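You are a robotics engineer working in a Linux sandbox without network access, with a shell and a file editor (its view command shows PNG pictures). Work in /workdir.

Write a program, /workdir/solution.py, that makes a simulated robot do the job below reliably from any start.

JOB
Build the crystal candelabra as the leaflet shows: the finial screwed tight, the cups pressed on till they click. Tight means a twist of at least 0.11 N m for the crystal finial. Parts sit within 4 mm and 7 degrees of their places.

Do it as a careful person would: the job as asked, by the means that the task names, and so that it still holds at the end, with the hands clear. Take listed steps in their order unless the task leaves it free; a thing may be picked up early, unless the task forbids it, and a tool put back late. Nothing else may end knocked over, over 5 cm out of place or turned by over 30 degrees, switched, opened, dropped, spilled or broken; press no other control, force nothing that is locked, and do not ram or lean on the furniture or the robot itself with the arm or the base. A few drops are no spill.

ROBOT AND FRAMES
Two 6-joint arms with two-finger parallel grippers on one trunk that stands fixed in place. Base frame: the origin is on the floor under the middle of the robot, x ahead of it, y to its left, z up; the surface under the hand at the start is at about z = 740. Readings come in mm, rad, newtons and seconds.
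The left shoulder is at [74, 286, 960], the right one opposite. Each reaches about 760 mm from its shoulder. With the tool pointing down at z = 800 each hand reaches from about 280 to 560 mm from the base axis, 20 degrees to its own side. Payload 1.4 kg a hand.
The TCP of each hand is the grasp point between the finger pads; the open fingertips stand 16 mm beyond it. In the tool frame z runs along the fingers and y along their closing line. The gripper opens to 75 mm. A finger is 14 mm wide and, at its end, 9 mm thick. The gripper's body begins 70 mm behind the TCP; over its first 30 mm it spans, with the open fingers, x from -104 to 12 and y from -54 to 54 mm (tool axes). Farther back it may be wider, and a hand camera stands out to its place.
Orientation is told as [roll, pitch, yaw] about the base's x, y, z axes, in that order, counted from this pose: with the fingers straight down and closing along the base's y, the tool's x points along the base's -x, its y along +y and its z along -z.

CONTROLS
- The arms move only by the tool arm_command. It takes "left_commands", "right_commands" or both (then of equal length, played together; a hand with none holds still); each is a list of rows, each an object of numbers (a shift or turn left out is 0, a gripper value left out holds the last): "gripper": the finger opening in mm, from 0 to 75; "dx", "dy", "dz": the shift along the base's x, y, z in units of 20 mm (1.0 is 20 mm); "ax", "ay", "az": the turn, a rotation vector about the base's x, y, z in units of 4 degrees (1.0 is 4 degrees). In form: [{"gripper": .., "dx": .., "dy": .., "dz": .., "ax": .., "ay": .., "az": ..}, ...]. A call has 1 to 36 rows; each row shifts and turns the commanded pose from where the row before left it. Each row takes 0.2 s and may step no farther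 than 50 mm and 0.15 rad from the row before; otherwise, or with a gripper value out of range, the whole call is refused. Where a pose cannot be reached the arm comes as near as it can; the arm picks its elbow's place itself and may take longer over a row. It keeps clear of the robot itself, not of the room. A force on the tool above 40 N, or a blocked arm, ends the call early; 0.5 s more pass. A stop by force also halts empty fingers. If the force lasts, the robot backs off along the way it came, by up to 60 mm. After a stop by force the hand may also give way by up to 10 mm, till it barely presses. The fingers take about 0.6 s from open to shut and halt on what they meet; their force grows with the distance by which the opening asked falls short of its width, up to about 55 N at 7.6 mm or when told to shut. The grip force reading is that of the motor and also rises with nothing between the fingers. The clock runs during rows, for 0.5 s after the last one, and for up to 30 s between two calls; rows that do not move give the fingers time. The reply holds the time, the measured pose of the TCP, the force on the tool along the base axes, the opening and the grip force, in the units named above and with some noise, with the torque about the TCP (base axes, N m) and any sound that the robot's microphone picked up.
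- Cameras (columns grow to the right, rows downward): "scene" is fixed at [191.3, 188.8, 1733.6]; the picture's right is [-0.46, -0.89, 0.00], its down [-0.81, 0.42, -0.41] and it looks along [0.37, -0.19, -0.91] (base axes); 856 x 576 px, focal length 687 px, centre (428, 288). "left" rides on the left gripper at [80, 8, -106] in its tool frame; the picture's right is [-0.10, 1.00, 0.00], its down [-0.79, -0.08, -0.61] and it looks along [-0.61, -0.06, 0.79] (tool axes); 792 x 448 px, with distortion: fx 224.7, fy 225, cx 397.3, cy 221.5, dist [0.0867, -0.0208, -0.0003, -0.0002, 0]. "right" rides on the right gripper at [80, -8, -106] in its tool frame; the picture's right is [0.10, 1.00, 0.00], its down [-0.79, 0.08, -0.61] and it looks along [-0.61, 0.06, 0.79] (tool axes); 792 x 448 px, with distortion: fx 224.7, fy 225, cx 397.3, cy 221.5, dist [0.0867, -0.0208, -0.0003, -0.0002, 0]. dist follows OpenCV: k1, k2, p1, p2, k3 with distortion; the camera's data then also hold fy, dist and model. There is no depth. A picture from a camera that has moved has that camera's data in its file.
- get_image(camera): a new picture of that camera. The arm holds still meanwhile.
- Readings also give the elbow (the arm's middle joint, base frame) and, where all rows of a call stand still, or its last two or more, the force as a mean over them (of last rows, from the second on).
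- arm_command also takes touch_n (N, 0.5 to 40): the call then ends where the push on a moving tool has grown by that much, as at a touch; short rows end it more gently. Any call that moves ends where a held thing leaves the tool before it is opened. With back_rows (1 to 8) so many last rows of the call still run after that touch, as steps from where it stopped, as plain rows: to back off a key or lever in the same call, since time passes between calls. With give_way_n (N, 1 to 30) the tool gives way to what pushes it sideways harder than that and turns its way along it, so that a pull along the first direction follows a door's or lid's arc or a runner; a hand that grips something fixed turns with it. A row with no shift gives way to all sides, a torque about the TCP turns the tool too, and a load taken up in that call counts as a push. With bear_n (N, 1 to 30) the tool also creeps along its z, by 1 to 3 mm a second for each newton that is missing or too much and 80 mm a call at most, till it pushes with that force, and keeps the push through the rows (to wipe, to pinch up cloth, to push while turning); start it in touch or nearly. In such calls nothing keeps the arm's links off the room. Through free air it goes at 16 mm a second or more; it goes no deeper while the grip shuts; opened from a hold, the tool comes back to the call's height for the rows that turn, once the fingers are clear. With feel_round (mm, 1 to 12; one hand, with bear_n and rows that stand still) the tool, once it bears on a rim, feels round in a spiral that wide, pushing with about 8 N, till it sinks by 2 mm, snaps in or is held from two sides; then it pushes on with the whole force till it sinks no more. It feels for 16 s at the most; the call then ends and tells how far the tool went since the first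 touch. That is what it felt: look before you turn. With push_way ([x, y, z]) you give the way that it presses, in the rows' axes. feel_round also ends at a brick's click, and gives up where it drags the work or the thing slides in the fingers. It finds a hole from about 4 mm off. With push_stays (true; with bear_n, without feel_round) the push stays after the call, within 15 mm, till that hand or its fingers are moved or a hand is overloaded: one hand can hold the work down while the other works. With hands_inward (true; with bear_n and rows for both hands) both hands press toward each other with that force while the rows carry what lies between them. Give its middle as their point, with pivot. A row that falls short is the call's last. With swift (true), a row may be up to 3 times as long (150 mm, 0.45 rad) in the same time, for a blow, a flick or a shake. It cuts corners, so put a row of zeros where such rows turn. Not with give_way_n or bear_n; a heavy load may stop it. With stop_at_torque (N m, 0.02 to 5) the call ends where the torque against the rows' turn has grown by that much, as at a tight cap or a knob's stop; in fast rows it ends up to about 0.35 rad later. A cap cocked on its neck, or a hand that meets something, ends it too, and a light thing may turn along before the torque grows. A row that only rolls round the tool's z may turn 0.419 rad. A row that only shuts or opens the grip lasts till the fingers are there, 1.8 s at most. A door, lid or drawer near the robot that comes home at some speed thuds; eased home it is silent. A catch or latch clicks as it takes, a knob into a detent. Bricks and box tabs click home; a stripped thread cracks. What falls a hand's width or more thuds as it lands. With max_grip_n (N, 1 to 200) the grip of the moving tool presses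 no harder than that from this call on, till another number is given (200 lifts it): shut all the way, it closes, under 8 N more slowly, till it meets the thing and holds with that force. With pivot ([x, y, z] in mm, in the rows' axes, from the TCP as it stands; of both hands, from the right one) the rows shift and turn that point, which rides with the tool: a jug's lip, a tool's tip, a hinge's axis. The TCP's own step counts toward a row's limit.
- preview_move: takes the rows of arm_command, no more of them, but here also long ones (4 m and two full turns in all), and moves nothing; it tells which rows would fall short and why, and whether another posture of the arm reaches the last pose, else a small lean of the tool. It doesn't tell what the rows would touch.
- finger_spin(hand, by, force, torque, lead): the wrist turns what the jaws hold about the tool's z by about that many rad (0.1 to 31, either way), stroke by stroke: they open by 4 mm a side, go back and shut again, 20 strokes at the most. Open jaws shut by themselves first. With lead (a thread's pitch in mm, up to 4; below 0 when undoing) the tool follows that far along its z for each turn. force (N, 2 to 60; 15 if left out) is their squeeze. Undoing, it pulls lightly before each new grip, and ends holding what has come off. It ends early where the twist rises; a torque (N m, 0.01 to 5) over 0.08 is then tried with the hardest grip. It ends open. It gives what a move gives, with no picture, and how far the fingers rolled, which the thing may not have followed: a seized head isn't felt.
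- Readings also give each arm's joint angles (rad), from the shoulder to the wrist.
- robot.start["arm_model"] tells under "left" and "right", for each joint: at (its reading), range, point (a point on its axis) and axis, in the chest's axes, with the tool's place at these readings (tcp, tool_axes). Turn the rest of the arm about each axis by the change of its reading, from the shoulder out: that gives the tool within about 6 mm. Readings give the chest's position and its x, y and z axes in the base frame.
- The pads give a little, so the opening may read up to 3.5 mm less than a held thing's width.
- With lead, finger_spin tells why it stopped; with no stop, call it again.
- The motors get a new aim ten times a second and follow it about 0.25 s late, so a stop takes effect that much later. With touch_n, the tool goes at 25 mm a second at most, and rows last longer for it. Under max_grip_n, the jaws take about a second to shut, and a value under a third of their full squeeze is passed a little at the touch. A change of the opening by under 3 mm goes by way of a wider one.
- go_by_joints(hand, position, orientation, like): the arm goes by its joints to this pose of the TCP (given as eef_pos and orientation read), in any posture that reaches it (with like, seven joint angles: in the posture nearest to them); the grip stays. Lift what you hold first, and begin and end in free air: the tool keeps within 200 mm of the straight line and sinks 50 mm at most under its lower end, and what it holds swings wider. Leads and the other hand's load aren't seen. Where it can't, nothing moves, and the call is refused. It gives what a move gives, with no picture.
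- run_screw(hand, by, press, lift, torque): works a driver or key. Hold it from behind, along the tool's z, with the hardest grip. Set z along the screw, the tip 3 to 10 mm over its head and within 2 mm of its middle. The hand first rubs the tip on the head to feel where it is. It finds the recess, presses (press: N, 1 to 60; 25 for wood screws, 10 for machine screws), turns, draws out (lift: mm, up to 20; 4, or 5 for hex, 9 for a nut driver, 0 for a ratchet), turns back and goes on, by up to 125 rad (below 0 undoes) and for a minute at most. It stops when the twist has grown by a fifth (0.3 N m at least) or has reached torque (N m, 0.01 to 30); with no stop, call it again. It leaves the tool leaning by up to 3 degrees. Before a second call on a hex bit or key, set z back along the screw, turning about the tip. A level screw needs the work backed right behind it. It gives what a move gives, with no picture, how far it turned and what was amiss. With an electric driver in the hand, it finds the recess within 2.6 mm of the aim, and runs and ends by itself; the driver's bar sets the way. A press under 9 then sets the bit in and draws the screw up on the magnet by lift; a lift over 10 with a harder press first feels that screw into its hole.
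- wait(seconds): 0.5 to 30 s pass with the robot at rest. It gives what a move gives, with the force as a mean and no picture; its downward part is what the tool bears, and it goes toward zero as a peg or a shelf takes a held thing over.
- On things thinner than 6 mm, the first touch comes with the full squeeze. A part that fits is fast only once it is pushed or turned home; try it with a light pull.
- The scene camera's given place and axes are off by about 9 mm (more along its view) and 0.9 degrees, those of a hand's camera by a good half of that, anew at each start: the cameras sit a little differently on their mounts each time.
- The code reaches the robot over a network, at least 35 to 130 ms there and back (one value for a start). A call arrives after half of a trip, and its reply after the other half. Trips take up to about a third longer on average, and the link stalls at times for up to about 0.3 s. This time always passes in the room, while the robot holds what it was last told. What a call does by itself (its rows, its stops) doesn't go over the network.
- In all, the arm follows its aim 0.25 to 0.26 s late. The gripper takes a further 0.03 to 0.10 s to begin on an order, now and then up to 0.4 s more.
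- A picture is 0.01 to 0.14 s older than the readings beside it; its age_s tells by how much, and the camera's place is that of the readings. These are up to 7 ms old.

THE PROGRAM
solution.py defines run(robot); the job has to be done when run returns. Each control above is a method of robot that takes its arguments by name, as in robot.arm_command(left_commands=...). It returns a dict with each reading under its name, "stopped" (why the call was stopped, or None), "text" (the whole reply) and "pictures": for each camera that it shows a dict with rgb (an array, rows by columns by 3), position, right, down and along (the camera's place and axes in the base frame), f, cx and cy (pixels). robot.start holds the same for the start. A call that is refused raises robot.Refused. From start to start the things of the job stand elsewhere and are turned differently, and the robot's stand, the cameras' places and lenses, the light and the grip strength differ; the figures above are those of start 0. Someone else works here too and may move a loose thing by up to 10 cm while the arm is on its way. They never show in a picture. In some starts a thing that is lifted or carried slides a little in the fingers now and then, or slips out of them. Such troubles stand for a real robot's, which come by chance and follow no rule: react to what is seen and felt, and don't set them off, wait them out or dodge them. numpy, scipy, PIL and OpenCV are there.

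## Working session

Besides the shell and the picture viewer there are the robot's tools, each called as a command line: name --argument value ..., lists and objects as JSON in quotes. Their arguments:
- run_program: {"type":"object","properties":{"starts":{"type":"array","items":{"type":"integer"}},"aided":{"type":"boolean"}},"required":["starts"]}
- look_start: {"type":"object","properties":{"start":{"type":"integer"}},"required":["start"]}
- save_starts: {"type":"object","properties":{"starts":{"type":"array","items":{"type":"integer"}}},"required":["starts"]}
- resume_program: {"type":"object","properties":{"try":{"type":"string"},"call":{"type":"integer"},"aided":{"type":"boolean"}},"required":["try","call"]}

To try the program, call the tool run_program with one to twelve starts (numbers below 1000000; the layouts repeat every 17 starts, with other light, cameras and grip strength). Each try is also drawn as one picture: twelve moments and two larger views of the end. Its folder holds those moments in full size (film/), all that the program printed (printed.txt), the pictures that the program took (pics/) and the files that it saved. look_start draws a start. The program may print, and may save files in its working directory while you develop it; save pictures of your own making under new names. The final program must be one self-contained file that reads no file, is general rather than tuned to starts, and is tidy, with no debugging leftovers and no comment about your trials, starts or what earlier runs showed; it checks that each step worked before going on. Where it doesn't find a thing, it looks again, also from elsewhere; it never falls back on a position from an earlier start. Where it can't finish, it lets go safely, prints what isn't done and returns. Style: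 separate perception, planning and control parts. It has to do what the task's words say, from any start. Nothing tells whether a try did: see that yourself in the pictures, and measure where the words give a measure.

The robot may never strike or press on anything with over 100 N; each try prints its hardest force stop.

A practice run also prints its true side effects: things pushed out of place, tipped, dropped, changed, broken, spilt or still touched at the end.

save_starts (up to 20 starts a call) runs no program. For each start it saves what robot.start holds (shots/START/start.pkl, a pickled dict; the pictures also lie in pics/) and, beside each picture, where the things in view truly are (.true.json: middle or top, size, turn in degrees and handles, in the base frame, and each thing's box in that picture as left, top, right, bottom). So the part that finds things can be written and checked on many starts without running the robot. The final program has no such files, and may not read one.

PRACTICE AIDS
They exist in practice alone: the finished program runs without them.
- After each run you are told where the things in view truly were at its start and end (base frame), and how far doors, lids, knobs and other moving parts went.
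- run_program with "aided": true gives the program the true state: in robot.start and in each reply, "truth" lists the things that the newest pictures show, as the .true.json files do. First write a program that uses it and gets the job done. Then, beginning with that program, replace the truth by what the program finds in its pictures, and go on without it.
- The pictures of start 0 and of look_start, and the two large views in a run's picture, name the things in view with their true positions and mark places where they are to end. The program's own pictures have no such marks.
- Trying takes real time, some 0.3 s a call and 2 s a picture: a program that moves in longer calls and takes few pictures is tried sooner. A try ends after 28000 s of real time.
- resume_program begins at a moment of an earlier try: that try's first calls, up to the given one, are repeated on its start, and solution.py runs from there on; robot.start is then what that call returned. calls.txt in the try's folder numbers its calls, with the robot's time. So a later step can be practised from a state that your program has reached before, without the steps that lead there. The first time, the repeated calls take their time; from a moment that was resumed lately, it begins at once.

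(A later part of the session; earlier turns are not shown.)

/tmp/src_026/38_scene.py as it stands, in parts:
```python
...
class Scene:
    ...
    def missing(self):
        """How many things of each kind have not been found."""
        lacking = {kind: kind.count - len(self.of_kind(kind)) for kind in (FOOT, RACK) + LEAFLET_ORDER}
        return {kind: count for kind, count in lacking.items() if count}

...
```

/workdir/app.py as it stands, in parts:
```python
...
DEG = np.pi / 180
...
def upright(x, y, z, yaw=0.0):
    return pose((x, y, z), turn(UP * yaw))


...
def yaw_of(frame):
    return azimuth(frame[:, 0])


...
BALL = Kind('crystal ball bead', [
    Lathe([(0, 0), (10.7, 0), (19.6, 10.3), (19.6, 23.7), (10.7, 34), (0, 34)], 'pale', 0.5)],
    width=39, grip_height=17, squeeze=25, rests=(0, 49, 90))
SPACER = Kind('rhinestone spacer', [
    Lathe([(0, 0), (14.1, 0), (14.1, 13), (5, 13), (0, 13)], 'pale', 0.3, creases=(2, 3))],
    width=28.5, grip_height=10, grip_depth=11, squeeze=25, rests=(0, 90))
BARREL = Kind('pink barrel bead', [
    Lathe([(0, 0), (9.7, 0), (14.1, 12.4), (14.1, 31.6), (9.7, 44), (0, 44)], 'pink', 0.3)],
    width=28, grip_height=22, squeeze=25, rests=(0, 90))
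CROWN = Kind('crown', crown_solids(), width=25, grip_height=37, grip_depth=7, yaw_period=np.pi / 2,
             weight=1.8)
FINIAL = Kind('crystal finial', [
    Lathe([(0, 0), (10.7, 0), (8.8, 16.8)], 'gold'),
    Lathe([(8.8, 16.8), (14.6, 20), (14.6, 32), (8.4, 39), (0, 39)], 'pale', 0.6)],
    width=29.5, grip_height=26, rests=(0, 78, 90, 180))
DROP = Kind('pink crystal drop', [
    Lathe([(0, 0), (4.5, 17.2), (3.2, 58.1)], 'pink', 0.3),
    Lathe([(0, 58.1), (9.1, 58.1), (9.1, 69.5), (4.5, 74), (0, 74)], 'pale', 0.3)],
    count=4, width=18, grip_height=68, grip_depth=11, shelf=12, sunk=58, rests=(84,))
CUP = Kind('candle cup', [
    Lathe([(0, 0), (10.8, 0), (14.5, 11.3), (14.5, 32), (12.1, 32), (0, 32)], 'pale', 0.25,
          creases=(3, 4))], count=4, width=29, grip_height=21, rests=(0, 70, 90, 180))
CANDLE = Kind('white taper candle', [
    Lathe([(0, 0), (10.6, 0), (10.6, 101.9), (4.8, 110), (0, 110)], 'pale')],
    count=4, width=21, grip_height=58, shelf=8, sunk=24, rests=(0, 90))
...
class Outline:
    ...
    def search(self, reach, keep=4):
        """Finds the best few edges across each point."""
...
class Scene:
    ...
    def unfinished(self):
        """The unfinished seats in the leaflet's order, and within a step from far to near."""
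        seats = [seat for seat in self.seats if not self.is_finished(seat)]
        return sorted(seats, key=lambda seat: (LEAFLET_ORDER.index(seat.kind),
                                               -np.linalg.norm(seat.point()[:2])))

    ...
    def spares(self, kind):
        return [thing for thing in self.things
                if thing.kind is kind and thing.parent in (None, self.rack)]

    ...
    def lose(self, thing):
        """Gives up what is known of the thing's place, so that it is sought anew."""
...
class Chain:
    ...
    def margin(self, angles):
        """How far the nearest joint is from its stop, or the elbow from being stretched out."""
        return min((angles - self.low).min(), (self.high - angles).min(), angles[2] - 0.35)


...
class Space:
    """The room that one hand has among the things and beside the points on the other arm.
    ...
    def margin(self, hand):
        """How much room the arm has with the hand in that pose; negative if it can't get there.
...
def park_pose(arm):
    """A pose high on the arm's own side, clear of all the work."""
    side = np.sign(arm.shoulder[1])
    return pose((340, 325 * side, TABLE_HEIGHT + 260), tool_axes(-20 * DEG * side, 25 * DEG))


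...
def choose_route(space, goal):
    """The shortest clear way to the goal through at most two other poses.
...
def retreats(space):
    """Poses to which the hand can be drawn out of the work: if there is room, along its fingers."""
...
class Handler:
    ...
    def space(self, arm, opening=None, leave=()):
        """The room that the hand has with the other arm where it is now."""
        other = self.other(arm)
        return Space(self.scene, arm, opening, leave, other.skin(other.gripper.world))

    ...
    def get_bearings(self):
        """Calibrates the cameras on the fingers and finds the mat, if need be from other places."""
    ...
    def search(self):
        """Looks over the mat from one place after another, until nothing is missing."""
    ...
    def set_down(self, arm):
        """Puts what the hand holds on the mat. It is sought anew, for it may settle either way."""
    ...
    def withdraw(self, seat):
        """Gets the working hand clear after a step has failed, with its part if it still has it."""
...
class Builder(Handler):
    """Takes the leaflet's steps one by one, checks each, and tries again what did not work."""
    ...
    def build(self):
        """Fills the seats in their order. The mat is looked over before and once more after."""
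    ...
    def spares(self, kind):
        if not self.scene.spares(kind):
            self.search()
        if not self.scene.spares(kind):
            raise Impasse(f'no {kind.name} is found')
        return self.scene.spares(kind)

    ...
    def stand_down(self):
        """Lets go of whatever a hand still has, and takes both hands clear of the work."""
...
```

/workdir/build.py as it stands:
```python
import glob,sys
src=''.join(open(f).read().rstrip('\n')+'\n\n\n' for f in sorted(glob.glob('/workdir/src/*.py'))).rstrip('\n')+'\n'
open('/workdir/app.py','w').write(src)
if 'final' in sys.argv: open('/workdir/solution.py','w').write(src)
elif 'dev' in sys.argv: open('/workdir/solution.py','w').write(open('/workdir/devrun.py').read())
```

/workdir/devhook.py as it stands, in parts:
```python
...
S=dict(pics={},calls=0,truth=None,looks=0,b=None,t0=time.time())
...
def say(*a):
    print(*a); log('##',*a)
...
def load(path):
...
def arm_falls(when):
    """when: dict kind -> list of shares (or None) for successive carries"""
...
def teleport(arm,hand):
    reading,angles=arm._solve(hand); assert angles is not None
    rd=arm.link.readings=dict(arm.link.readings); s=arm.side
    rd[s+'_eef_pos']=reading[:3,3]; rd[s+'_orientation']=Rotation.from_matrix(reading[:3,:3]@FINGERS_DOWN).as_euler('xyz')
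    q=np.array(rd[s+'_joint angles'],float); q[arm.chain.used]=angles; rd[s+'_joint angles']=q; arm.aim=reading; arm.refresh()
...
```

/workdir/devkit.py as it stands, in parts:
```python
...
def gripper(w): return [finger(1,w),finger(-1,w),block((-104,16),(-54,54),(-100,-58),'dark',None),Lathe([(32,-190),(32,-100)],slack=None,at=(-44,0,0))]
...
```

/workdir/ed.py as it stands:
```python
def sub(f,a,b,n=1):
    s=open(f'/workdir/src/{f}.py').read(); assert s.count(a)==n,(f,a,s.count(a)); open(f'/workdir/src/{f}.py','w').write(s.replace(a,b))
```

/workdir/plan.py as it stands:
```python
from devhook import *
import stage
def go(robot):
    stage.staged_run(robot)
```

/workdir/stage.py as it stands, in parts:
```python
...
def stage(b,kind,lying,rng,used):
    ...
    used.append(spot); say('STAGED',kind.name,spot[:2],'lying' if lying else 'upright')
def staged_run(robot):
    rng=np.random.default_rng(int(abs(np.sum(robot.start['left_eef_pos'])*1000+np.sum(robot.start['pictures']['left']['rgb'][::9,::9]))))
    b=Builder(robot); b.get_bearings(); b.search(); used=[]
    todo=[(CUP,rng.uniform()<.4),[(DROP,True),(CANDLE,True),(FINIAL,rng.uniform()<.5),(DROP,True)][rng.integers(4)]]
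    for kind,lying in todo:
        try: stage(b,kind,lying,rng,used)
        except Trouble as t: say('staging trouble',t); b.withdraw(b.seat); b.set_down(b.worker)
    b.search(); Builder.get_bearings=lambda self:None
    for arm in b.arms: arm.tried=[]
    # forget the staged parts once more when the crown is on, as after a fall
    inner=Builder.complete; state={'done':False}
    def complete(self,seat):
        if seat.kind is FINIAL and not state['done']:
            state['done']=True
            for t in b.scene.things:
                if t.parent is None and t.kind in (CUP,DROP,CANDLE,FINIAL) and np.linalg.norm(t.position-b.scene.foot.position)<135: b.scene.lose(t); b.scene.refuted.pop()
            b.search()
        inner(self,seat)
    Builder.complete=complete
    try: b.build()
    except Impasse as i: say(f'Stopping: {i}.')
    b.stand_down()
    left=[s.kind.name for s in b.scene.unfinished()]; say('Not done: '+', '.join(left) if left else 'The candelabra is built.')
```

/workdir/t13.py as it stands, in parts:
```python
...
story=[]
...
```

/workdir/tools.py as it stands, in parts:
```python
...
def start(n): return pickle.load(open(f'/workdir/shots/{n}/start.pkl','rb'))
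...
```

```bash
cd /workdir; export OMP_NUM_THREADS=1 OPENBLAS_NUM_THREADS=1; cat > /tmp/e3.py <<'E'
import sys; sys.path.insert(0,'/workdir')
from ed import sub
sub('70_job','''        if not self.scene.spares(kind):
            self.search()
        if not self.scene.spares(kind):
            raise Impasse''','''        """The loose parts of the kind. If a search finds none, one may be mistaken for another."""
        if not self.scene.spares(kind):
            self.search()
        if not self.scene.spares(kind):
            self.scene.reconsider()
            self.search()
        if not self.scene.spares(kind):
            raise Impasse''')
sub('38_scene','''        if thing not in self.missing:
            self.missing.append(thing)
''','''        if thing not in self.missing:
            self.missing.append(thing)

    def reconsider(self):
        """Gives up what has been concluded about the parts that went astray on the mat."""
        for thing in self.things:
            if thing in self.upset and thing.parent is None and len(thing.kind.rests) > 1:
                self.lose(thing)
        self.refuted.clear()
''')
E
python3 /tmp/e3.py; python3 build.py dev; awk 'length>100' app.py
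cat >> stage.py <<'E'

def mixed_run(robot):
    rng=np.random.default_rng(int(abs(np.sum(robot.start['left_eef_pos'])*1000+np.sum(robot.start['pictures']['left']['rgb'][::9,::9]))))
    b=Builder(robot); b.get_bearings(); b.search(); used=[]
    kind,lying=[(CUP,False),(CUP,True),(CUP,True),(DROP,True),(CANDLE,True),(FINIAL,True)][rng.integers(6)]
    try: stage(b,kind,lying,rng,used)
    except Trouble as t: say('staging trouble',t); b.withdraw(b.seat); b.set_down(b.worker)
    b.search(); Builder.get_bearings=lambda self:None
    for arm in b.arms: arm.tried=[]
    kinds=[BALL,SPACER,BARREL,FINIAL,FINIAL,DROP,DROP,CUP,CUP,CANDLE,CANDLE]
    falls={kinds[i]:[None]*int(rng.integers(kinds[i].count))+[float(rng.uniform(.15,.9))] for i in rng.choice(len(kinds),2,replace=False)}
    say('falls',{k.name:v for k,v in falls.items()}); arm_falls(falls)
    inner=Builder.complete; state={'turn':rng.uniform(7,40)*rng.choice([-1,1])*DEG*(rng.uniform()<.5)}
    def complete(self,seat):
        if seat.kind is CROWN and state['turn']:
            was=seat.local; seat.local=was@upright(0,0,0,state['turn'])
            try: inner(self,seat)
            finally: seat.local=was
            say('CROWN SET ASKEW by',round(state['turn']/DEG)); state['turn']=0; return
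        inner(self,seat)
    Builder.complete=complete
    try: b.build()
    except Impasse as i: say(f'Stopping: {i}.')
    b.stand_down()
    left=[s.kind.name for s in b.scene.unfinished()]; say('Not done: '+', '.join(left) if left else 'The candelabra is built.')
E
sed -i 's/staged_run/mixed_run/' plan.py; cat plan.py devrun.py; cat > t33.py <<'E'
# offline: crown askew on the rod, and backing off near the trunk
from t13 import *
b=S['b']=load('runs/026_start1/state_127_crown.pkl'); sc=b.scene; S['kind']=CROWN
for arm in b.arms: teleport(arm,park_pose(arm)); print(arm.side,Space(sc,arm).margin(park_pose(arm)))
print([s.kind.name for s in sc.unfinished()][:2])
for d in (9,-30,44):
    sc.crown.local=sc.seats[3].local@upright(0,0,0,d*DEG)
    print([s.kind.name for s in sc.unfinished()][:2]); story.clear()
    b.complete(sc.unfinished()[0]); print(story,yaw_of(sc.crown.local)/DEG,[s.kind.name for s in sc.unfinished()][:2])
for run,call in ((401,180),(402,635),(403,479),(406,835)):
    f=sorted(glob.glob(f'runs/038_start{run}/state_*_trouble.pkl'),key=lambda f:abs(int(f.split('state_')[1].split('_')[0])-call))[0]
    b=S['b']=load(f); arm=b.worker; sp=b.space(arm); h=arm.gripper.world
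    print(f,b.link.near_misses,'margin',sp.margin(h),[(np.round(r[:3,3]-h[:3,3]).tolist(),round(sp.margin(r),2)) for r in retreats(sp)[:3]])
    try: print('  to park',[w[:3,3].round().tolist() for w in choose_route(sp,park_pose(arm))])
    except Trouble as t: print('  ',t)
E
python3 t33.py
```

```text
from devhook import *
import stage
def go(robot):
    stage.mixed_run(robot)
import sys,os,pickle,time,json,traceback,glob
sys.path.insert(0,'/workdir')
import numpy as np
import app, devhook
def run(robot):
    devhook.main(robot)
left 0.4461763362020734
right 0.4775454459054582
['crystal finial', 'pink crystal drop']
['crown', 'crystal finial']Traceback (most recent call last):
  File "/workdir/t33.py", line 9, in <module>
    b.complete(sc.unfinished()[0]); print(story,yaw_of(sc.crown.local)/DEG,[s.kind.name for s in sc.unfinished()][:2])
    ~~~~~~~~~~^^^^^^^^^^^^^^^^^^^^
  File "/workdir/devhook.py", line 125, in g
    if post: post(self,r,*a,**k)
             ~~~~^^^^^^^^^^^^^^^
  File "/workdir/devhook.py", line 131, in _fill
    dump(self,f"state_{S['calls']}_{seat.kind.name.split()[-1]}.pkl")
    ~~~~^^^^^^^^^^^^^^^^^^^^^^^^^^^^^^^^^^^^^^^^^^^^^^^^^^^^^^^^^^^^^
  File "/workdir/devhook.py", line 58, in dump
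    with open(path,'wb') as f: P(f).dump(obj)
                               ~~~~~~~~~^^^^^
_pickle.PicklingError: Can't pickle <class 'devhook.Stance'>: attribute lookup Stance on devhook failed
```

```bash
cd /workdir; export OMP_NUM_THREADS=1 OPENBLAS_NUM_THREADS=1; rm -f state_*.pkl; sed -i 's/^from t13 import \*/from t13 import *\nimport devhook; devhook.dump=lambda *a:None/' t33.py; python3 t33.py
```

```text
left 0.4461763362020734
right 0.4775454459054582
['crystal finial', 'pink crystal drop']
['crown', 'crystal finial']
['l(y-34,t35,th35)'] 2.0002293581314556 ['crystal finial', 'pink crystal drop']
['crown', 'crystal finial']
['r(y23,t35,th35)'] 1.9995982990792158 ['crystal finial', 'pink crystal drop']
['crown', 'crystal finial']
['r(y71,t35,th35)'] 2.0014505504004685 ['crystal finial', 'pink crystal drop']
runs/038_start401/state_180_trouble.pkl 0 margin -0.07495618449253195 [([16.0, -5.0, 42.0], np.float64(0.19)), ([0.0, 0.0, 45.0], np.float64(-0.08)), ([-30.0, 9.0, 32.0], np.float64(-0.58))]
  to park [[340.0, 325.0, 1005.0]]
runs/038_start402/state_635_trouble.pkl 1 margin -0.16113009009327067 [([17.0, 39.0, 15.0], np.float64(0.31)), ([13.0, 29.0, 32.0], np.float64(0.11)), ([0.0, 0.0, 45.0], np.float64(-0.37))]
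  to park [[298.0, 4.0, 863.0], [340.0, 325.0, 1005.0]]
runs/038_start403/state_479_trouble.pkl 0 margin -0.09539745447717346 [([28.0, -32.0, 15.0], np.float64(0.37)), ([21.0, -24.0, 32.0], np.float64(0.25)), ([0.0, 0.0, 45.0], np.float64(-0.1))]
  to park [[340.0, -325.0, 1005.0]]
runs/038_start406/state_835_trouble.pkl 0 margin -0.16618962685165428 [([17.0, 2.0, 42.0], np.float64(0.11)), ([0.0, 0.0, 45.0], np.float64(-0.16)), ([-32.0, -4.0, 32.0], np.float64(-0.69))]
  to park [[340.0, -325.0, 1005.0]]
```

run_program --starts '[410,411,412,413,414,415,416,417,418,419]' --aided true

```text
start 410: the program ran to its end; ended at 1427 s after 797 calls; force stops 0; side effects: none; picture: runs/039_start410/film.png
truly, at the start (base frame, mm): candelabra foot middle [490.0, -17.0, 838.0], turned -89.0 degrees; crystal ball bead middle [382.0, 282.0, 765.0], turned -89.0 degrees; rhinestone spacer middle [383.0, 207.0, 754.0], turned -89.0 degrees; pink barrel bead middle [384.0, 137.0, 770.0], turned -89.0 degrees; candelabra crown middle [533.0, 218.0, 770.0], turned -44.0 degrees; pink crystal drop middle [531.0, -162.0, 797.0], turned -89.0 degrees; white taper candle middle [606.0, -161.0, 811.0], turned -89.0 degrees; pink crystal drop middle [532.0, -217.0, 797.0], turned -89.0 degrees; white taper candle middle [607.0, -216.0, 811.0], turned -89.0 degrees; pink crystal drop middle [532.0, -272.0, 797.0], turned -89.0 degrees; white taper candle middle [607.0, -271.0, 811.0], turned -89.0 degrees; pink crystal drop middle [533.0, -327.0, 797.0], turned -89.0 degrees; white taper candle middle [608.0, -326.0, 811.0], turned -89.0 degrees; crystal finial middle [380.0, -243.0, 767.0], turned -179.0 degrees; candle cup middle [451.0, -163.0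, 764.0], turned -179.0 degrees; candle cup middle [452.0, -218.0, 764.0], turned -179.0 degrees
truly, at the end (base frame, mm): candelabra foot middle [487.0, -17.0, 838.0], turned -93.0 degrees; crystal ball bead middle [487.0, -17.0, 799.0], turned -115.0 degrees; rhinestone spacer middle [487.0, -17.0, 822.0], turned -61.0 degrees; pink barrel bead middle [488.0, -18.0, 851.0], turned -104.0 degrees; candelabra crown middle [488.0, -18.0, 894.0], turned -92.0 degrees; pink crystal drop middle [532.0, 26.0, 883.0], turned -94.0 degrees; white taper candle middle [573.0, -20.0, 966.0], turned -39.0 degrees; pink crystal drop middle [530.0, -62.0, 883.0], turned -35.0 degrees; white taper candle middle [490.0, 67.0, 966.0], turned -34.0 degrees; pink crystal drop middle [446.0, 28.0, 883.0], turned -51.0 degrees; white taper candle middle [485.0, -102.0, 966.0], turned -31.0 degrees; pink crystal drop middle [443.0, -59.0, 883.0], turned -47.0 degrees; white taper candle middle [402.0, -15.0, 966.0], turned -46.0 degrees; crystal finial middle [487.0, -17.0, 936.0], turned 155.0 degrees; candle cup middle [573.0, -20.0, 915.0], turned -13.0 degrees; candle cup middle [490.0, 67.0, 915.0], turned 138.0 degrees
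staging trouble the left hand has no clear way
set down candle cup held at 36
falls {'candle cup': [0.23125432120933165], 'rhinestone spacer': [0.2541033274658886]}
LET FALL rhinestone spacer [388.2 211.  944.2]
A step did not work: the held thing left the tool (practice).
LET FALL candle cup [382.8  51.1 937.4]
A step did not work: the held thing left the tool (practice).
The candelabra is built.
checkpoint end call 797 t 1426.7 real 4500

start 411: the program ran to its end; ended at 2308 s after 946 calls; force stops 0; side effects: none; picture: runs/039_start411/film.png
truly, at the start (base frame, mm): candelabra foot middle [495.0, -5.0, 838.0], turned -90.0 degrees; crystal ball bead middle [390.0, 295.0, 765.0], turned -90.0 degrees; rhinestone spacer middle [390.0, 220.0, 754.0], turned -90.0 degrees; pink barrel bead middle [390.0, 150.0, 770.0], turned -90.0 degrees; candelabra crown middle [540.0, 230.0, 770.0], turned -45.0 degrees; pink crystal drop middle [535.0, -150.0, 797.0], turned -90.0 degrees; white taper candle middle [610.0, -150.0, 811.0], turned -90.0 degrees; pink crystal drop middle [535.0, -205.0, 797.0], turned -90.0 degrees; white taper candle middle [610.0, -205.0, 811.0], turned -90.0 degrees; pink crystal drop middle [535.0, -260.0, 797.0], turned -90.0 degrees; white taper candle middle [610.0, -260.0, 811.0], turned -90.0 degrees; pink crystal drop middle [535.0, -315.0, 797.0], turned -90.0 degrees; white taper candle middle [610.0, -315.0, 811.0], turned -90.0 degrees; crystal finial middle [383.0, -230.0, 767.0], turned 180.0 degrees; candle cup middle [455.0, -150.0, 764.0], turned 180.0 degrees; candle cup middle [455.0, -205.0, 764.0], turned 180.0 degrees
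truly, at the end (base frame, mm): candelabra foot middle [493.0, -6.0, 838.0], turned -95.0 degrees; crystal ball bead middle [493.0, -6.0, 799.0], turned -117.0 degrees; rhinestone spacer middle [493.0, -6.0, 822.0], turned -90.0 degrees; pink barrel bead middle [494.0, -6.0, 851.0], turned -115.0 degrees; candelabra crown middle [494.0, -6.0, 894.0], turned -94.0 degrees; pink crystal drop middle [540.0, 36.0, 883.0], turned -122.0 degrees; white taper candle middle [610.0, -150.0, 811.0], turned -90.0 degrees; pink crystal drop middle [534.0, -54.0, 883.0], turned -38.0 degrees; white taper candle middle [610.0, -205.0, 811.0], turned -90.0 degrees; pink crystal drop middle [453.0, 41.0, 883.0], turned -63.0 degrees; white taper candle middle [610.0, -260.0, 811.0], turned -90.0 degrees; pink crystal drop middle [448.0, -45.0, 883.0], turned -65.0 degrees; white taper candle middle [610.0, -315.0, 811.0], turned -90.0 degrees; crystal finial middle [493.0, -6.0, 936.0], turned -66.0 degrees; candle cup middle [488.0, -90.0, 915.0], turned 78.0 degrees; candle cup middle [618.0, -110.0, 767.0], turned -37.0 degrees
STAGED candle cup [423.3 -48.5] lying
falls {'crystal finial': [0.7511093391262111], 'candle cup': [0.80719321258308]}
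CROWN SET ASKEW by -17
LET FALL crystal finial [464.8 -24.2 989.6]
A step did not work: the held thing left the tool (practice).
set down crystal finial held at 130
A step did not work: the crystal finial has been moved.
A step did not work: the right hand does not get to its place.
LET FALL candle cup [544.8 -24.6 977.1]
A step did not work: the held thing left the tool (practice).
A step did not work: the candle cup is not seen where it was.
NIP candle cup [437. -41.] lean 70 r [25. 55.] roll 15 skew -1
set down candle cup held at -15
NIP candle cup [635. 174.] lean 90 l [-21.  45.] roll 0 skew 86
A step did not work: the right hand finds no place to watch from.
NIP candle cup [635. 174.] lean 90 l [-101.   20.] roll 15 skew 6
A step did not work: the candle cup has been moved.
A step did not work: the candle cup is not seen where it was.
NIP candle cup [635. 170.] lean 90 l [79. -0.] roll -15 skew -8
A step did not work: the candle cup is not seen where it was.
A step did not work: the candle cup has been moved.
NIP candle cup [638. 176.] lean 70 l [19. 50.] roll -15 skew -4
A step did not work: the candle cup is not seen where it was.
NIP candle cup [642. 197.] lean 70 l [-102.   -0.] roll 15 skew -5
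A step did not work: the candle cup is not seen where it was.
A step did not work: the candle cup is not seen where it was.
NIP candle cup [635. 167.] lean 90 l [-21.  35.] roll 15 skew 75
A step did not work: the candle cup is not seen where it was.
Stopping: too many steps did not work.
Not done: candle cup, white taper candle, white taper candle, white taper candle, white taper candle
checkpoint end call 946 t 2308.1 real 6106

start 412: the program ran to its end; ended at 1537 s after 797 calls; force stops 0; side effects: none; picture: runs/039_start412/film.png
truly, at the start (base frame, mm): candelabra foot middle [494.0, -3.0, 838.0], turned -89.0 degrees; crystal ball bead middle [383.0, 295.0, 765.0], turned -89.0 degrees; rhinestone spacer middle [385.0, 220.0, 754.0], turned -89.0 degrees; pink barrel bead middle [386.0, 150.0, 770.0], turned -89.0 degrees; candelabra crown middle [535.0, 233.0, 770.0], turned -44.0 degrees; pink crystal drop middle [536.0, -147.0, 797.0], turned -89.0 degrees; white taper candle middle [611.0, -146.0, 811.0], turned -89.0 degrees; pink crystal drop middle [537.0, -202.0, 797.0], turned -89.0 degrees; white taper candle middle [612.0, -201.0, 811.0], turned -89.0 degrees; pink crystal drop middle [538.0, -257.0, 797.0], turned -89.0 degrees; white taper candle middle [613.0, -256.0, 811.0], turned -89.0 degrees; pink crystal drop middle [539.0, -312.0, 797.0], turned -89.0 degrees; white taper candle middle [614.0, -311.0, 811.0], turned -89.0 degrees; crystal finial middle [386.0, -230.0, 767.0], turned -179.0 degrees; candle cup middle [456.0, -149.0, 764.0], turned -179.0 degrees; candle cup middle [457.0, -204.0, 764.0], turned -179.0 degrees
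truly, at the end (base frame, mm): candelabra foot middle [497.0, -5.0, 838.0], turned -94.0 degrees; crystal ball bead middle [497.0, -5.0, 799.0], turned -117.0 degrees; rhinestone spacer middle [497.0, -4.0, 822.0], turned -115.0 degrees; pink barrel bead middle [497.0, -5.0, 851.0], turned 161.0 degrees; candelabra crown middle [497.0, -5.0, 894.0], turned -92.0 degrees; pink crystal drop middle [540.0, -50.0, 883.0], turned -91.0 degrees; white taper candle middle [582.0, -8.0, 966.0], turned -87.0 degrees; pink crystal drop middle [543.0, 39.0, 883.0], turned -105.0 degrees; white taper candle middle [500.0, 81.0, 966.0], turned -35.0 degrees; pink crystal drop middle [455.0, 40.0, 883.0], turned -66.0 degrees; white taper candle middle [493.0, -89.0, 966.0], turned -31.0 degrees; pink crystal drop middle [451.0, -47.0, 883.0], turned -47.0 degrees; white taper candle middle [411.0, -1.0, 966.0], turned -47.0 degrees; crystal finial middle [497.0, -5.0, 936.0], turned -70.0 degrees; candle cup middle [581.0, -8.0, 915.0], turned 126.0 degrees; candle cup middle [500.0, 80.0, 915.0], turned 122.0 degrees
STAGED crystal finial [406.8  18.9] lying
falls {'candle cup': [None, None, 0.27411086703263754], 'pink barrel bead': [0.6321916763329352]}
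LET FALL pink barrel bead [ 447.6   31.8 1003.7]
A step did not work: the held thing left the tool (practice).
set down crystal finial held at -31
LET FALL candle cup [ 446.7 -180.5  905.3]
A step did not work: the held thing left the tool (practice).
The candelabra is built.
checkpoint end call 797 t 1536.7 real 4513

start 413: the program ran to its end; ended at 63 s after 17 calls; force stops 0; side effects: cand taper0 is still touched; picture: runs/039_start413/film.png
truly, at the start (base frame, mm): candelabra foot middle [495.0, -5.0, 838.0], turned -90.0 degrees; crystal ball bead middle [390.0, 295.0, 765.0], turned -90.0 degrees; rhinestone spacer middle [390.0, 220.0, 754.0], turned -90.0 degrees; pink barrel bead middle [390.0, 150.0, 770.0], turned -90.0 degrees; candelabra crown middle [540.0, 230.0, 770.0], turned -45.0 degrees; pink crystal drop middle [535.0, -150.0, 797.0], turned -90.0 degrees; white taper candle middle [610.0, -150.0, 811.0], turned -90.0 degrees; pink crystal drop middle [535.0, -205.0, 797.0], turned -90.0 degrees; white taper candle middle [610.0, -205.0, 811.0], turned -90.0 degrees; pink crystal drop middle [535.0, -260.0, 797.0], turned -90.0 degrees; white taper candle middle [610.0, -260.0, 811.0], turned -90.0 degrees; pink crystal drop middle [535.0, -315.0, 797.0], turned -90.0 degrees; white taper candle middle [610.0, -315.0, 811.0], turned -90.0 degrees; crystal finial middle [383.0, -230.0, 767.0], turned 180.0 degrees; candle cup middle [455.0, -150.0, 764.0], turned 180.0 degrees; candle cup middle [455.0, -205.0, 764.0], turned 180.0 degrees
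truly, at the end (base frame, mm): candelabra foot middle [495.0, -5.0, 838.0], turned -90.0 degrees; crystal ball bead middle [390.0, 295.0, 765.0], turned -90.0 degrees; rhinestone spacer middle [390.0, 220.0, 754.0], turned -90.0 degrees; pink barrel bead middle [390.0, 150.0, 770.0], turned -90.0 degrees; candelabra crown middle [540.0, 230.0, 770.0], turned -45.0 degrees; pink crystal drop middle [534.0, -150.0, 797.0], turned -90.0 degrees; white taper candle middle [608.0, -149.0, 856.0], turned -91.0 degrees; pink crystal drop middle [534.0, -205.0, 797.0], turned -90.0 degrees; white taper candle middle [609.0, -205.0, 811.0], turned -90.0 degrees; pink crystal drop middle [534.0, -260.0, 797.0], turned -90.0 degrees; white taper candle middle [609.0, -260.0, 811.0], turned -90.0 degrees; pink crystal drop middle [535.0, -315.0, 797.0], turned -90.0 degrees; white taper candle middle [610.0, -315.0, 811.0], turned -90.0 degrees; crystal finial middle [383.0, -230.0, 767.0], turned 180.0 degrees; candle cup middle [455.0, -150.0, 764.0], turned 180.0 degrees; candle cup middle [455.0, -205.0, 764.0], turned 180.0 degrees
staging trouble the left hand has no clear way
set down white taper candle held at 60
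Traceback (most recent call last):
  File "/workdir/app.py", line 2180, in travel
    way = choose_route(self.space(arm, max(grip or 0, arm.width)), goal)
  File "/workdir/app.py", line 1580, in choose_route
    raise Trouble(f'the {arm.side} hand has no clear way')
app.Trouble: the left hand has no clear way

During handling of the above exception, another exception occurred:

Traceback (most recent call last):
  File "/workdir/stage.py", line 51, in mixed_run
    try: stage(b,kind,lying,rng,used)
         ~~~~~^^^^^^^^^^^^^^^^^^^^^^^
  File "/workdir/stage.py", line 20, in stage
    b.approach(arm,[raised(hand,55),hand]); b.observe(part,2.5,[arm])
    ~~~~~~~~~~^^^^^^^^^^^^^^^^^^^^^^^^^^^^
  File "/workdir/app.py", line 2197, in approach
    self.travel(arm, poses[0], grip)
    ~~~~~~~~~~~^^^^^^^^^^^^^^^^^^^^^
  File "/workdir/app.py", line 2185, in travel
    way = choose_route(self.space(arm, max(grip or 0, arm.width)), goal)
  File "/workdir/app.py", line 1580, in choose_route
    raise Trouble(f'the {arm.side} hand has no clear way')
app.Trouble: the left hand has no clear way

During handling of the above exception, another exception occurred:

Traceback (most recent call last):
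  File "/workdir/devhook.py", line 114, in main
    try: g['go'](Spy(robot))
         ~~~~~~~^^^^^^^^^^^^
  File "<string>", line 4, in go
  File "/workdir/stage.py", line 52, in mixed_run
    except Trouble as t: say('staging trouble',t); b.withdraw(b.seat); b.set_down(b.worker)
                                                                       ~~~~~~~~~~^^^^^^^^^^
  File "/workdir/devhook.py", line 124, in g
    r=f(self,*a,**k)
  File "/workdir/app.py", line 2323, in set_down
    high, low = choose_set_down(self.scene, arm, part)
                ~~~~~~~~~~~~~~~^^^^^^^^^^^^^^^^^^^^^^^
  File "/workdir/app.py", line 1697, in choose_set_down
    raise Trouble(f'there is no room to set the {part.name} down')
app.Trouble: there is no room to set the white taper candle down

checkpoint end call 17 t 62.7 real 269

start 414: the program ran to its end; ended at 1321 s after 368 calls; force stops 0; side effects: cand ball on the floor; picture: runs/039_start414/film.png
truly, at the start (base frame, mm): candelabra foot middle [495.0, -5.0, 838.0], turned -90.0 degrees; crystal ball bead middle [390.0, 295.0, 765.0], turned -90.0 degrees; rhinestone spacer middle [390.0, 220.0, 754.0], turned -90.0 degrees; pink barrel bead middle [390.0, 150.0, 770.0], turned -90.0 degrees; candelabra crown middle [540.0, 230.0, 770.0], turned -45.0 degrees; pink crystal drop middle [535.0, -150.0, 797.0], turned -90.0 degrees; white taper candle middle [610.0, -150.0, 811.0], turned -90.0 degrees; pink crystal drop middle [535.0, -205.0, 797.0], turned -90.0 degrees; white taper candle middle [610.0, -205.0, 811.0], turned -90.0 degrees; pink crystal drop middle [535.0, -260.0, 797.0], turned -90.0 degrees; white taper candle middle [610.0, -260.0, 811.0], turned -90.0 degrees; pink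 crystal drop middle [535.0, -315.0, 797.0], turned -90.0 degrees; white taper candle middle [610.0, -315.0, 811.0], turned -90.0 degrees; crystal finial middle [383.0, -230.0, 767.0], turned 180.0 degrees; candle cup middle [455.0, -150.0, 764.0], turned 180.0 degrees; candle cup middle [455.0, -205.0, 764.0], turned 180.0 degrees
truly, at the end (base frame, mm): candelabra foot middle [495.0, -5.0, 838.0], turned -90.0 degrees; rhinestone spacer middle [390.0, 220.0, 754.0], turned -90.0 degrees; pink barrel bead middle [390.0, 150.0, 770.0], turned -90.0 degrees; candelabra crown middle [540.0, 230.0, 770.0], turned -45.0 degrees; pink crystal drop middle [535.0, -150.0, 797.0], turned -90.0 degrees; white taper candle middle [610.0, -150.0, 811.0], turned -90.0 degrees; pink crystal drop middle [535.0, -205.0, 797.0], turned -90.0 degrees; white taper candle middle [610.0, -205.0, 811.0], turned -90.0 degrees; pink crystal drop middle [535.0, -260.0, 797.0], turned -90.0 degrees; white taper candle middle [610.0, -260.0, 811.0], turned -90.0 degrees; pink crystal drop middle [535.0, -315.0, 797.0], turned -90.0 degrees; white taper candle middle [610.0, -315.0, 811.0], turned -90.0 degrees; crystal finial middle [383.0, -230.0, 767.0], turned 180.0 degrees; candle cup middle [399.0, -5.0, 763.0], turned 113.0 degrees; candle cup middle [455.0, -205.0, 764.0], turned 180.0 degrees; candle cup middle [455.0, -260.0, 764.0], turned 180.0 degrees
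STAGED candle cup [402.6  -4. ] lying
falls {'crystal ball bead': [0.8740770586940618], 'candle cup': [None, 0.1952247009615327]}
LET FALL crystal ball bead [490.5  -1.6 965.2]
A step did not work: the held thing left the tool (practice).
A step did not work: no hand can take the crystal ball bead.
NIP crystal ball bead [636. -52.] lean 49 r [-8. 35.] roll 0 skew -21
A step did not work: the crystal ball bead is not seen where it was.
A step did not work: the crystal ball bead is not seen where it was.
A step did not work: the fingers closed to 0.1 mm on the crystal ball bead.
A step did not work: the crystal ball bead is not seen where it was.
A step did not work: the crystal ball bead is not seen where it was.
A step did not work: the crystal ball bead is not seen where it was.
A step did not work: the crystal ball bead is not seen where it was.
Stopping: too many steps did not work.
Not done: crystal ball bead, rhinestone spacer, pink barrel bead, crown, crystal finial, pink crystal drop, pink crystal drop, pink crystal drop, pink crystal drop, candle cup, candle cup, candle cup, candle cup, white taper candle, white taper candle, white taper candle, white taper candle
checkpoint end call 368 t 1320.8 real 2948

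start 415: the program ran to its end; ended at 1483 s after 622 calls; force stops 0; side effects: none; picture: runs/039_start415/film.png
truly, at the start (base frame, mm): candelabra foot middle [495.0, -5.0, 838.0], turned -90.0 degrees; crystal ball bead middle [390.0, 295.0, 765.0], turned -90.0 degrees; rhinestone spacer middle [390.0, 220.0, 754.0], turned -90.0 degrees; pink barrel bead middle [390.0, 150.0, 770.0], turned -90.0 degrees; candelabra crown middle [540.0, 230.0, 770.0], turned -45.0 degrees; pink crystal drop middle [535.0, -150.0, 797.0], turned -90.0 degrees; white taper candle middle [610.0, -150.0, 811.0], turned -90.0 degrees; pink crystal drop middle [535.0, -205.0, 797.0], turned -90.0 degrees; white taper candle middle [610.0, -205.0, 811.0], turned -90.0 degrees; pink crystal drop middle [535.0, -260.0, 797.0], turned -90.0 degrees; white taper candle middle [610.0, -260.0, 811.0], turned -90.0 degrees; pink crystal drop middle [535.0, -315.0, 797.0], turned -90.0 degrees; white taper candle middle [610.0, -315.0, 811.0], turned -90.0 degrees; crystal finial middle [383.0, -230.0, 767.0], turned 180.0 degrees; candle cup middle [455.0, -150.0, 764.0], turned 180.0 degrees; candle cup middle [455.0, -205.0, 764.0], turned 180.0 degrees
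truly, at the end (base frame, mm): candelabra foot middle [493.0, -4.0, 838.0], turned -95.0 degrees; crystal ball bead middle [493.0, -5.0, 799.0], turned -117.0 degrees; rhinestone spacer middle [492.0, -4.0, 822.0], turned -117.0 degrees; pink barrel bead middle [492.0, -4.0, 851.0], turned -107.0 degrees; candelabra crown middle [493.0, -4.0, 894.0], turned -94.0 degrees; pink crystal drop middle [454.0, 45.0, 883.0], turned -98.0 degrees; white taper candle middle [610.0, -150.0, 811.0], turned -90.0 degrees; pink crystal drop middle [539.0, 37.0, 883.0], turned -55.0 degrees; white taper candle middle [610.0, -205.0, 811.0], turned -90.0 degrees; pink crystal drop middle [541.0, -195.0, 763.0], turned -86.0 degrees; white taper candle middle [610.0, -260.0, 811.0], turned -90.0 degrees; pink crystal drop middle [532.0, -51.0, 883.0], turned -73.0 degrees; white taper candle middle [610.0, -315.0, 811.0], turned -90.0 degrees; crystal finial middle [493.0, -4.0, 936.0], turned 153.0 degrees; candle cup middle [455.0, -150.0, 764.0], turned 180.0 degrees; candle cup middle [455.0, -205.0, 764.0], turned 180.0 degrees
STAGED pink crystal drop [398.3  -8.7] lying
falls {'pink crystal drop': [None, 0.24250983573496063], 'pink barrel bead': [0.3377949260741264]}
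LET FALL pink barrel bead [420.5  79.6 948.3]
A step did not work: the held thing left the tool (practice).
LET FALL pink crystal drop [ 499.2 -166.5  981. ]
A step did not work: the held thing left the tool (practice).
Stopping: no pink crystal drop is found.
Not done: pink crystal drop, candle cup, candle cup, candle cup, candle cup, white taper candle, white taper candle, white taper candle, white taper candle
checkpoint end call 622 t 1482.7 real 4309

start 416: the program ran to its end; ended at 1842 s after 890 calls; force stops 0; side effects: none; picture: runs/039_start416/film.png
truly, at the start (base frame, mm): candelabra foot middle [495.0, -5.0, 838.0], turned -90.0 degrees; crystal ball bead middle [390.0, 295.0, 765.0], turned -90.0 degrees; rhinestone spacer middle [390.0, 220.0, 754.0], turned -90.0 degrees; pink barrel bead middle [390.0, 150.0, 770.0], turned -90.0 degrees; candelabra crown middle [540.0, 230.0, 770.0], turned -45.0 degrees; pink crystal drop middle [535.0, -150.0, 797.0], turned -90.0 degrees; white taper candle middle [610.0, -150.0, 811.0], turned -90.0 degrees; pink crystal drop middle [535.0, -205.0, 797.0], turned -90.0 degrees; white taper candle middle [610.0, -205.0, 811.0], turned -90.0 degrees; pink crystal drop middle [535.0, -260.0, 797.0], turned -90.0 degrees; white taper candle middle [610.0, -260.0, 811.0], turned -90.0 degrees; pink crystal drop middle [535.0, -315.0, 797.0], turned -90.0 degrees; white taper candle middle [610.0, -315.0, 811.0], turned -90.0 degrees; crystal finial middle [383.0, -230.0, 767.0], turned 180.0 degrees; candle cup middle [455.0, -150.0, 764.0], turned 180.0 degrees; candle cup middle [455.0, -205.0, 764.0], turned 180.0 degrees
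truly, at the end (base frame, mm): candelabra foot middle [498.0, -7.0, 838.0], turned -95.0 degrees; crystal ball bead middle [498.0, -7.0, 799.0], turned -115.0 degrees; rhinestone spacer middle [498.0, -7.0, 822.0], turned -92.0 degrees; pink barrel bead middle [498.0, -7.0, 851.0], turned -101.0 degrees; candelabra crown middle [498.0, -7.0, 894.0], turned -4.0 degrees; pink crystal drop middle [545.0, 35.0, 883.0], turned -121.0 degrees; white taper candle middle [583.0, -13.0, 966.0], turned -42.0 degrees; pink crystal drop middle [539.0, -53.0, 883.0], turned -37.0 degrees; white taper candle middle [504.0, 78.0, 966.0], turned -34.0 degrees; pink crystal drop middle [450.0, -47.0, 883.0], turned 114.0 degrees; white taper candle middle [492.0, -92.0, 966.0], turned -31.0 degrees; pink crystal drop middle [458.0, 40.0, 883.0], turned -81.0 degrees; white taper candle middle [414.0, -1.0, 966.0], turned -60.0 degrees; crystal finial middle [498.0, -7.0, 936.0], turned 156.0 degrees; candle cup middle [413.0, -1.0, 915.0], turned -172.0 degrees; candle cup middle [583.0, -13.0, 915.0], turned 137.0 degrees
STAGED candle cup [413.    6.1] lying
falls {'pink crystal drop': [None, None, 0.1711115417064704]}
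CROWN SET ASKEW by -31
LET FALL pink crystal drop [ 453.1 -175.3  972.1]
A step did not work: the held thing left the tool (practice).
NIP pink crystal drop [ 480. -208.] lean 84 r [120.   0.] roll -15 skew 4
A step did not work: the pink crystal drop is not seen where it was.
NIP pink crystal drop [ 488. -202.] lean 84 r [-30.  55.] roll 0 skew 15
set down pink crystal drop held at -29
A step did not work: the fingers closed to 0.0 mm on the pink crystal drop.
set down pink crystal drop held at 131
set down pink crystal drop held at 130
follow rack [ 536.  -233.3  748.2] True [ 609.6 -239.8  748.2]
follow rack [ 609.6 -239.8  748.2] True [ 536.6 -242.5  748.2]
NIP candle cup [424.  17.] lean 70 l [-131.  -25.] roll 15 skew -5
set down candle cup held at 42
The candelabra is built.
checkpoint end call 890 t 1841.8 real 5327

start 417: the program ran to its end; ended at 2312 s after 891 calls; force stops 0; side effects: none; picture: runs/039_start417/film.png
truly, at the start (base frame, mm): candelabra foot middle [491.0, -18.0, 838.0], turned -90.0 degrees; crystal ball bead middle [385.0, 282.0, 765.0], turned -90.0 degrees; rhinestone spacer middle [385.0, 207.0, 754.0], turned -90.0 degrees; pink barrel bead middle [385.0, 137.0, 770.0], turned -90.0 degrees; candelabra crown middle [535.0, 217.0, 770.0], turned -45.0 degrees; pink crystal drop middle [531.0, -163.0, 797.0], turned -90.0 degrees; white taper candle middle [606.0, -163.0, 811.0], turned -90.0 degrees; pink crystal drop middle [531.0, -218.0, 797.0], turned -90.0 degrees; white taper candle middle [606.0, -218.0, 811.0], turned -90.0 degrees; pink crystal drop middle [532.0, -273.0, 797.0], turned -90.0 degrees; white taper candle middle [607.0, -273.0, 811.0], turned -90.0 degrees; pink crystal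 drop middle [532.0, -328.0, 797.0], turned -90.0 degrees; white taper candle middle [607.0, -328.0, 811.0], turned -90.0 degrees; crystal finial middle [379.0, -243.0, 767.0], turned -180.0 degrees; candle cup middle [451.0, -163.0, 764.0], turned -180.0 degrees; candle cup middle [451.0, -218.0, 764.0], turned -180.0 degrees
truly, at the end (base frame, mm): candelabra foot middle [492.0, -18.0, 838.0], turned -95.0 degrees; crystal ball bead middle [492.0, -18.0, 799.0], turned -116.0 degrees; rhinestone spacer middle [492.0, -18.0, 822.0], turned -61.0 degrees; pink barrel bead middle [492.0, -18.0, 851.0], turned -105.0 degrees; candelabra crown middle [491.0, -19.0, 894.0], turned -93.0 degrees; pink crystal drop middle [444.0, -59.0, 883.0], turned 174.0 degrees; white taper candle middle [606.0, -162.0, 811.0], turned -90.0 degrees; pink crystal drop middle [537.0, 23.0, 883.0], turned -53.0 degrees; white taper candle middle [606.0, -217.0, 811.0], turned -90.0 degrees; pink crystal drop middle [534.0, -64.0, 883.0], turned -42.0 degrees; white taper candle middle [606.0, -272.0, 811.0], turned -90.0 degrees; pink crystal drop middle [449.0, 28.0, 883.0], turned -76.0 degrees; white taper candle middle [606.0, -327.0, 811.0], turned -90.0 degrees; crystal finial middle [492.0, -18.0, 936.0], turned -175.0 degrees; candle cup middle [38.0, -212.0, 60.0], turned -115.0 degrees; candle cup middle [576.0, -23.0, 915.0], turned 112.0 degrees
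STAGED pink crystal drop [406.    6.1] lying
falls {'candle cup': [0.7266775513495151], 'rhinestone spacer': [0.34241121786535844]}
LET FALL rhinestone spacer [371.6 100.8 960.2]
A step did not work: the held thing left the tool (practice).
CROWN SET ASKEW by 27
follow crystal finial [ 382.4 -244.1  748.3] True [ 392.4 -217.4  748.3]
A step did not work: the crystal finial has been moved.
follow crystal finial [ 406.3 -215.6  748.3] True [ 408.9 -176.7  748.3]
A step did not work: the crystal finial has been moved.
NIP pink crystal drop [436.  27.] lean 84 l [27. 55.] roll 0 skew -4
set down pink crystal drop held at -29
follow foot [493.3 -17.3 748.3] True [500.9 -29.8 748.3]
A step did not work: the fingers closed to 0.3 mm on the pink crystal drop.
follow foot [495.1 -25.2 748.3] True [495.4 -17.  748.3]
LET FALL candle cup [546.4 -34.4 982.5]
A step did not work: the held thing left the tool (practice).
A step did not work: the candle cup is not seen where it was.
A step did not work: the candle cup is not seen where it was.
A step did not work: no hand can take the candle cup.
NIP candle cup [642.   0.] lean 90 l [-89.  55.] roll 15 skew -2
A step did not work: the candle cup has been moved.
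A step did not work: no hand can take the candle cup.
NIP candle cup [642.  -0.] lean 90 l [-38.  50.] roll -15 skew -51
A step did not work: the left hand has no clear way.
NIP candle cup [642.  -0.] lean 90 l [-89.  55.] roll 15 skew -3
A step did not work: the candle cup has been moved.
NIP candle cup [654.  -1.] lean 90 l [-77.  55.] roll 15 skew -7
A step did not work: the candle cup has been moved.
A step did not work: no hand can take the candle cup.
A step did not work: no hand can take the candle cup.
A step did not work: no hand can take the candle cup.
Stopping: too many steps did not work.
Not done: candle cup, white taper candle, white taper candle, white taper candle, white taper candle
checkpoint end call 891 t 2311.8 real 6498

start 418: the program ran to its end; ended at 2061 s after 983 calls; force stops 0; side effects: none; picture: runs/039_start418/film.png
truly, at the start (base frame, mm): candelabra foot middle [490.0, -21.0, 838.0], turned -91.0 degrees; crystal ball bead middle [392.0, 281.0, 765.0], turned -91.0 degrees; rhinestone spacer middle [390.0, 206.0, 754.0], turned -91.0 degrees; pink barrel bead middle [388.0, 136.0, 770.0], turned -91.0 degrees; candelabra crown middle [540.0, 213.0, 770.0], turned -46.0 degrees; pink crystal drop middle [526.0, -167.0, 797.0], turned -91.0 degrees; white taper candle middle [601.0, -169.0, 811.0], turned -91.0 degrees; pink crystal drop middle [525.0, -222.0, 797.0], turned -91.0 degrees; white taper candle middle [600.0, -224.0, 811.0], turned -91.0 degrees; pink crystal drop middle [524.0, -277.0, 797.0], turned -91.0 degrees; white taper candle middle [599.0, -279.0, 811.0], turned -91.0 degrees; pink crystal drop middle [522.0, -332.0, 797.0], turned -91.0 degrees; white taper candle middle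 [597.0, -334.0, 811.0], turned -91.0 degrees; crystal finial middle [372.0, -243.0, 767.0], turned 179.0 degrees; candle cup middle [446.0, -165.0, 764.0], turned 179.0 degrees; candle cup middle [445.0, -220.0, 764.0], turned 179.0 degrees
truly, at the end (base frame, mm): candelabra foot middle [488.0, -49.0, 838.0], turned -107.0 degrees; crystal ball bead middle [488.0, -49.0, 799.0], turned -128.0 degrees; rhinestone spacer middle [488.0, -50.0, 822.0], turned -98.0 degrees; pink barrel bead middle [488.0, -50.0, 851.0], turned -126.0 degrees; candelabra crown middle [488.0, -49.0, 894.0], turned -105.0 degrees; pink crystal drop middle [540.0, -19.0, 883.0], turned -117.0 degrees; white taper candle middle [570.0, -72.0, 966.0], turned -93.0 degrees; pink crystal drop middle [517.0, -103.0, 883.0], turned -32.0 degrees; white taper candle middle [511.0, 33.0, 966.0], turned -35.0 degrees; pink crystal drop middle [435.0, -79.0, 883.0], turned 162.0 degrees; white taper candle middle [406.0, -27.0, 966.0], turned -48.0 degrees; pink crystal drop middle [460.0, 4.0, 883.0], turned -77.0 degrees; white taper candle middle [466.0, -131.0, 966.0], turned -93.0 degrees; crystal finial middle [488.0, -49.0, 936.0], turned 145.0 degrees; candle cup middle [406.0, -27.0, 915.0], turned -161.0 degrees; candle cup middle [570.0, -72.0, 915.0], turned 137.0 degrees
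STAGED candle cup [415.9 -75.4] lying
falls {'pink crystal drop': [None, None, 0.5298264448713133], 'white taper candle': [None, None, 0.5942696720631055]}
CROWN SET ASKEW by 21
LET FALL pink crystal drop [ 330.8  -75.  1038.7]
A step did not work: the held thing left the tool (practice).
A step did not work: the left hand stopped: left hand out of reach, approached as far as the arm can: row 9 (row 9: the arm would meet the other arm; short by 9.0 mm and 0.087 rad).
A step did not work: the place for the right hand is not free.
A step did not work: the place for the right hand is not free.
LET FALL white taper candle [ 478.7 -115.3 1082.3]
A step did not work: the held thing left the tool (practice).
NIP white taper candle [ 494. -142.] lean 0 r [70. 55.] roll 0 skew 0
set down white taper candle held at 55
A step did not work: the right hand does not get to its place.
A step did not work: the right hand does not get to its place.
A step did not work: the right hand does not get to its place.
follow foot [493.1 -32.5 747.6] True [500.7 -47.9 747.6]
follow foot [501.1 -47.9 747.6] True [490.2 -50.4 747.6]
A step did not work: the right hand does not get to its place.
set down white taper candle held at 89
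A step did not work: no hand can take the white taper candle.
A step did not work: the right hand stopped: right hand out of reach, approached as far as the arm can: row 1 (row 1: the arm can't take that pose from this posture; short by 0.0 mm and 0.07 rad).
The candelabra is built.
checkpoint end call 983 t 2060.5 real 5878

start 419: the program ran to its end; ended at 1762 s after 945 calls; force stops 0; side effects: none; picture: runs/039_start419/film.png
truly, at the start (base frame, mm): candelabra foot middle [495.0, -5.0, 838.0], turned -90.0 degrees; crystal ball bead middle [390.0, 295.0, 765.0], turned -90.0 degrees; rhinestone spacer middle [390.0, 220.0, 754.0], turned -90.0 degrees; pink barrel bead middle [390.0, 150.0, 770.0], turned -90.0 degrees; candelabra crown middle [540.0, 230.0, 770.0], turned -45.0 degrees; pink crystal drop middle [535.0, -150.0, 797.0], turned -90.0 degrees; white taper candle middle [610.0, -150.0, 811.0], turned -90.0 degrees; pink crystal drop middle [535.0, -205.0, 797.0], turned -90.0 degrees; white taper candle middle [610.0, -205.0, 811.0], turned -90.0 degrees; pink crystal drop middle [535.0, -260.0, 797.0], turned -90.0 degrees; white taper candle middle [610.0, -260.0, 811.0], turned -90.0 degrees; pink crystal drop middle [535.0, -315.0, 797.0], turned -90.0 degrees; white taper candle middle [610.0, -315.0, 811.0], turned -90.0 degrees; crystal finial middle [383.0, -230.0, 767.0], turned 180.0 degrees; candle cup middle [455.0, -150.0, 764.0], turned 180.0 degrees; candle cup middle [455.0, -205.0, 764.0], turned 180.0 degrees
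truly, at the end (base frame, mm): candelabra foot middle [494.0, -4.0, 838.0], turned -94.0 degrees; crystal ball bead middle [494.0, -4.0, 799.0], turned 151.0 degrees; rhinestone spacer middle [494.0, -4.0, 822.0], turned -127.0 degrees; pink barrel bead middle [494.0, -4.0, 851.0], turned -108.0 degrees; candelabra crown middle [494.0, -5.0, 894.0], turned -92.0 degrees; pink crystal drop middle [538.0, 38.0, 883.0], turned -108.0 degrees; white taper candle middle [579.0, -7.0, 966.0], turned -63.0 degrees; pink crystal drop middle [536.0, -49.0, 883.0], turned -49.0 degrees; white taper candle middle [496.0, 80.0, 966.0], turned -34.0 degrees; pink crystal drop middle [452.0, 40.0, 883.0], turned -64.0 degrees; white taper candle middle [491.0, -89.0, 966.0], turned -30.0 degrees; pink crystal drop middle [449.0, -48.0, 883.0], turned -66.0 degrees; white taper candle middle [409.0, -2.0, 966.0], turned -47.0 degrees; crystal finial middle [494.0, -4.0, 936.0], turned 155.0 degrees; candle cup middle [409.0, -2.0, 915.0], turned 133.0 degrees; candle cup middle [579.0, -7.0, 915.0], turned 149.0 degrees
STAGED candle cup [415.7  31.1] lying
falls {'crystal ball bead': [0.3642198802519098], 'crystal finial': [0.16149880371997619]}
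LET FALL crystal ball bead [421.  128.5 929.8]
A step did not work: the held thing left the tool (practice).
A step did not work: the crystal ball bead does not enter.
A step did not work: the crystal ball bead does not enter.
A step did not work: the crystal ball bead does not enter.
set down crystal ball bead held at 33
A step did not work: the crystal ball bead has been moved.
A step did not work: the crystal ball bead has been moved.
CROWN SET ASKEW by 35
LET FALL crystal finial [ 396.4 -165.8  875.9]
A step did not work: the held thing left the tool (practice).
NIP candle cup [428.  42.] lean 70 l [-47.  55.] roll -15 skew -79
set down candle cup held at -8
The candelabra is built.
checkpoint end call 945 t 1761.9 real 5159
```

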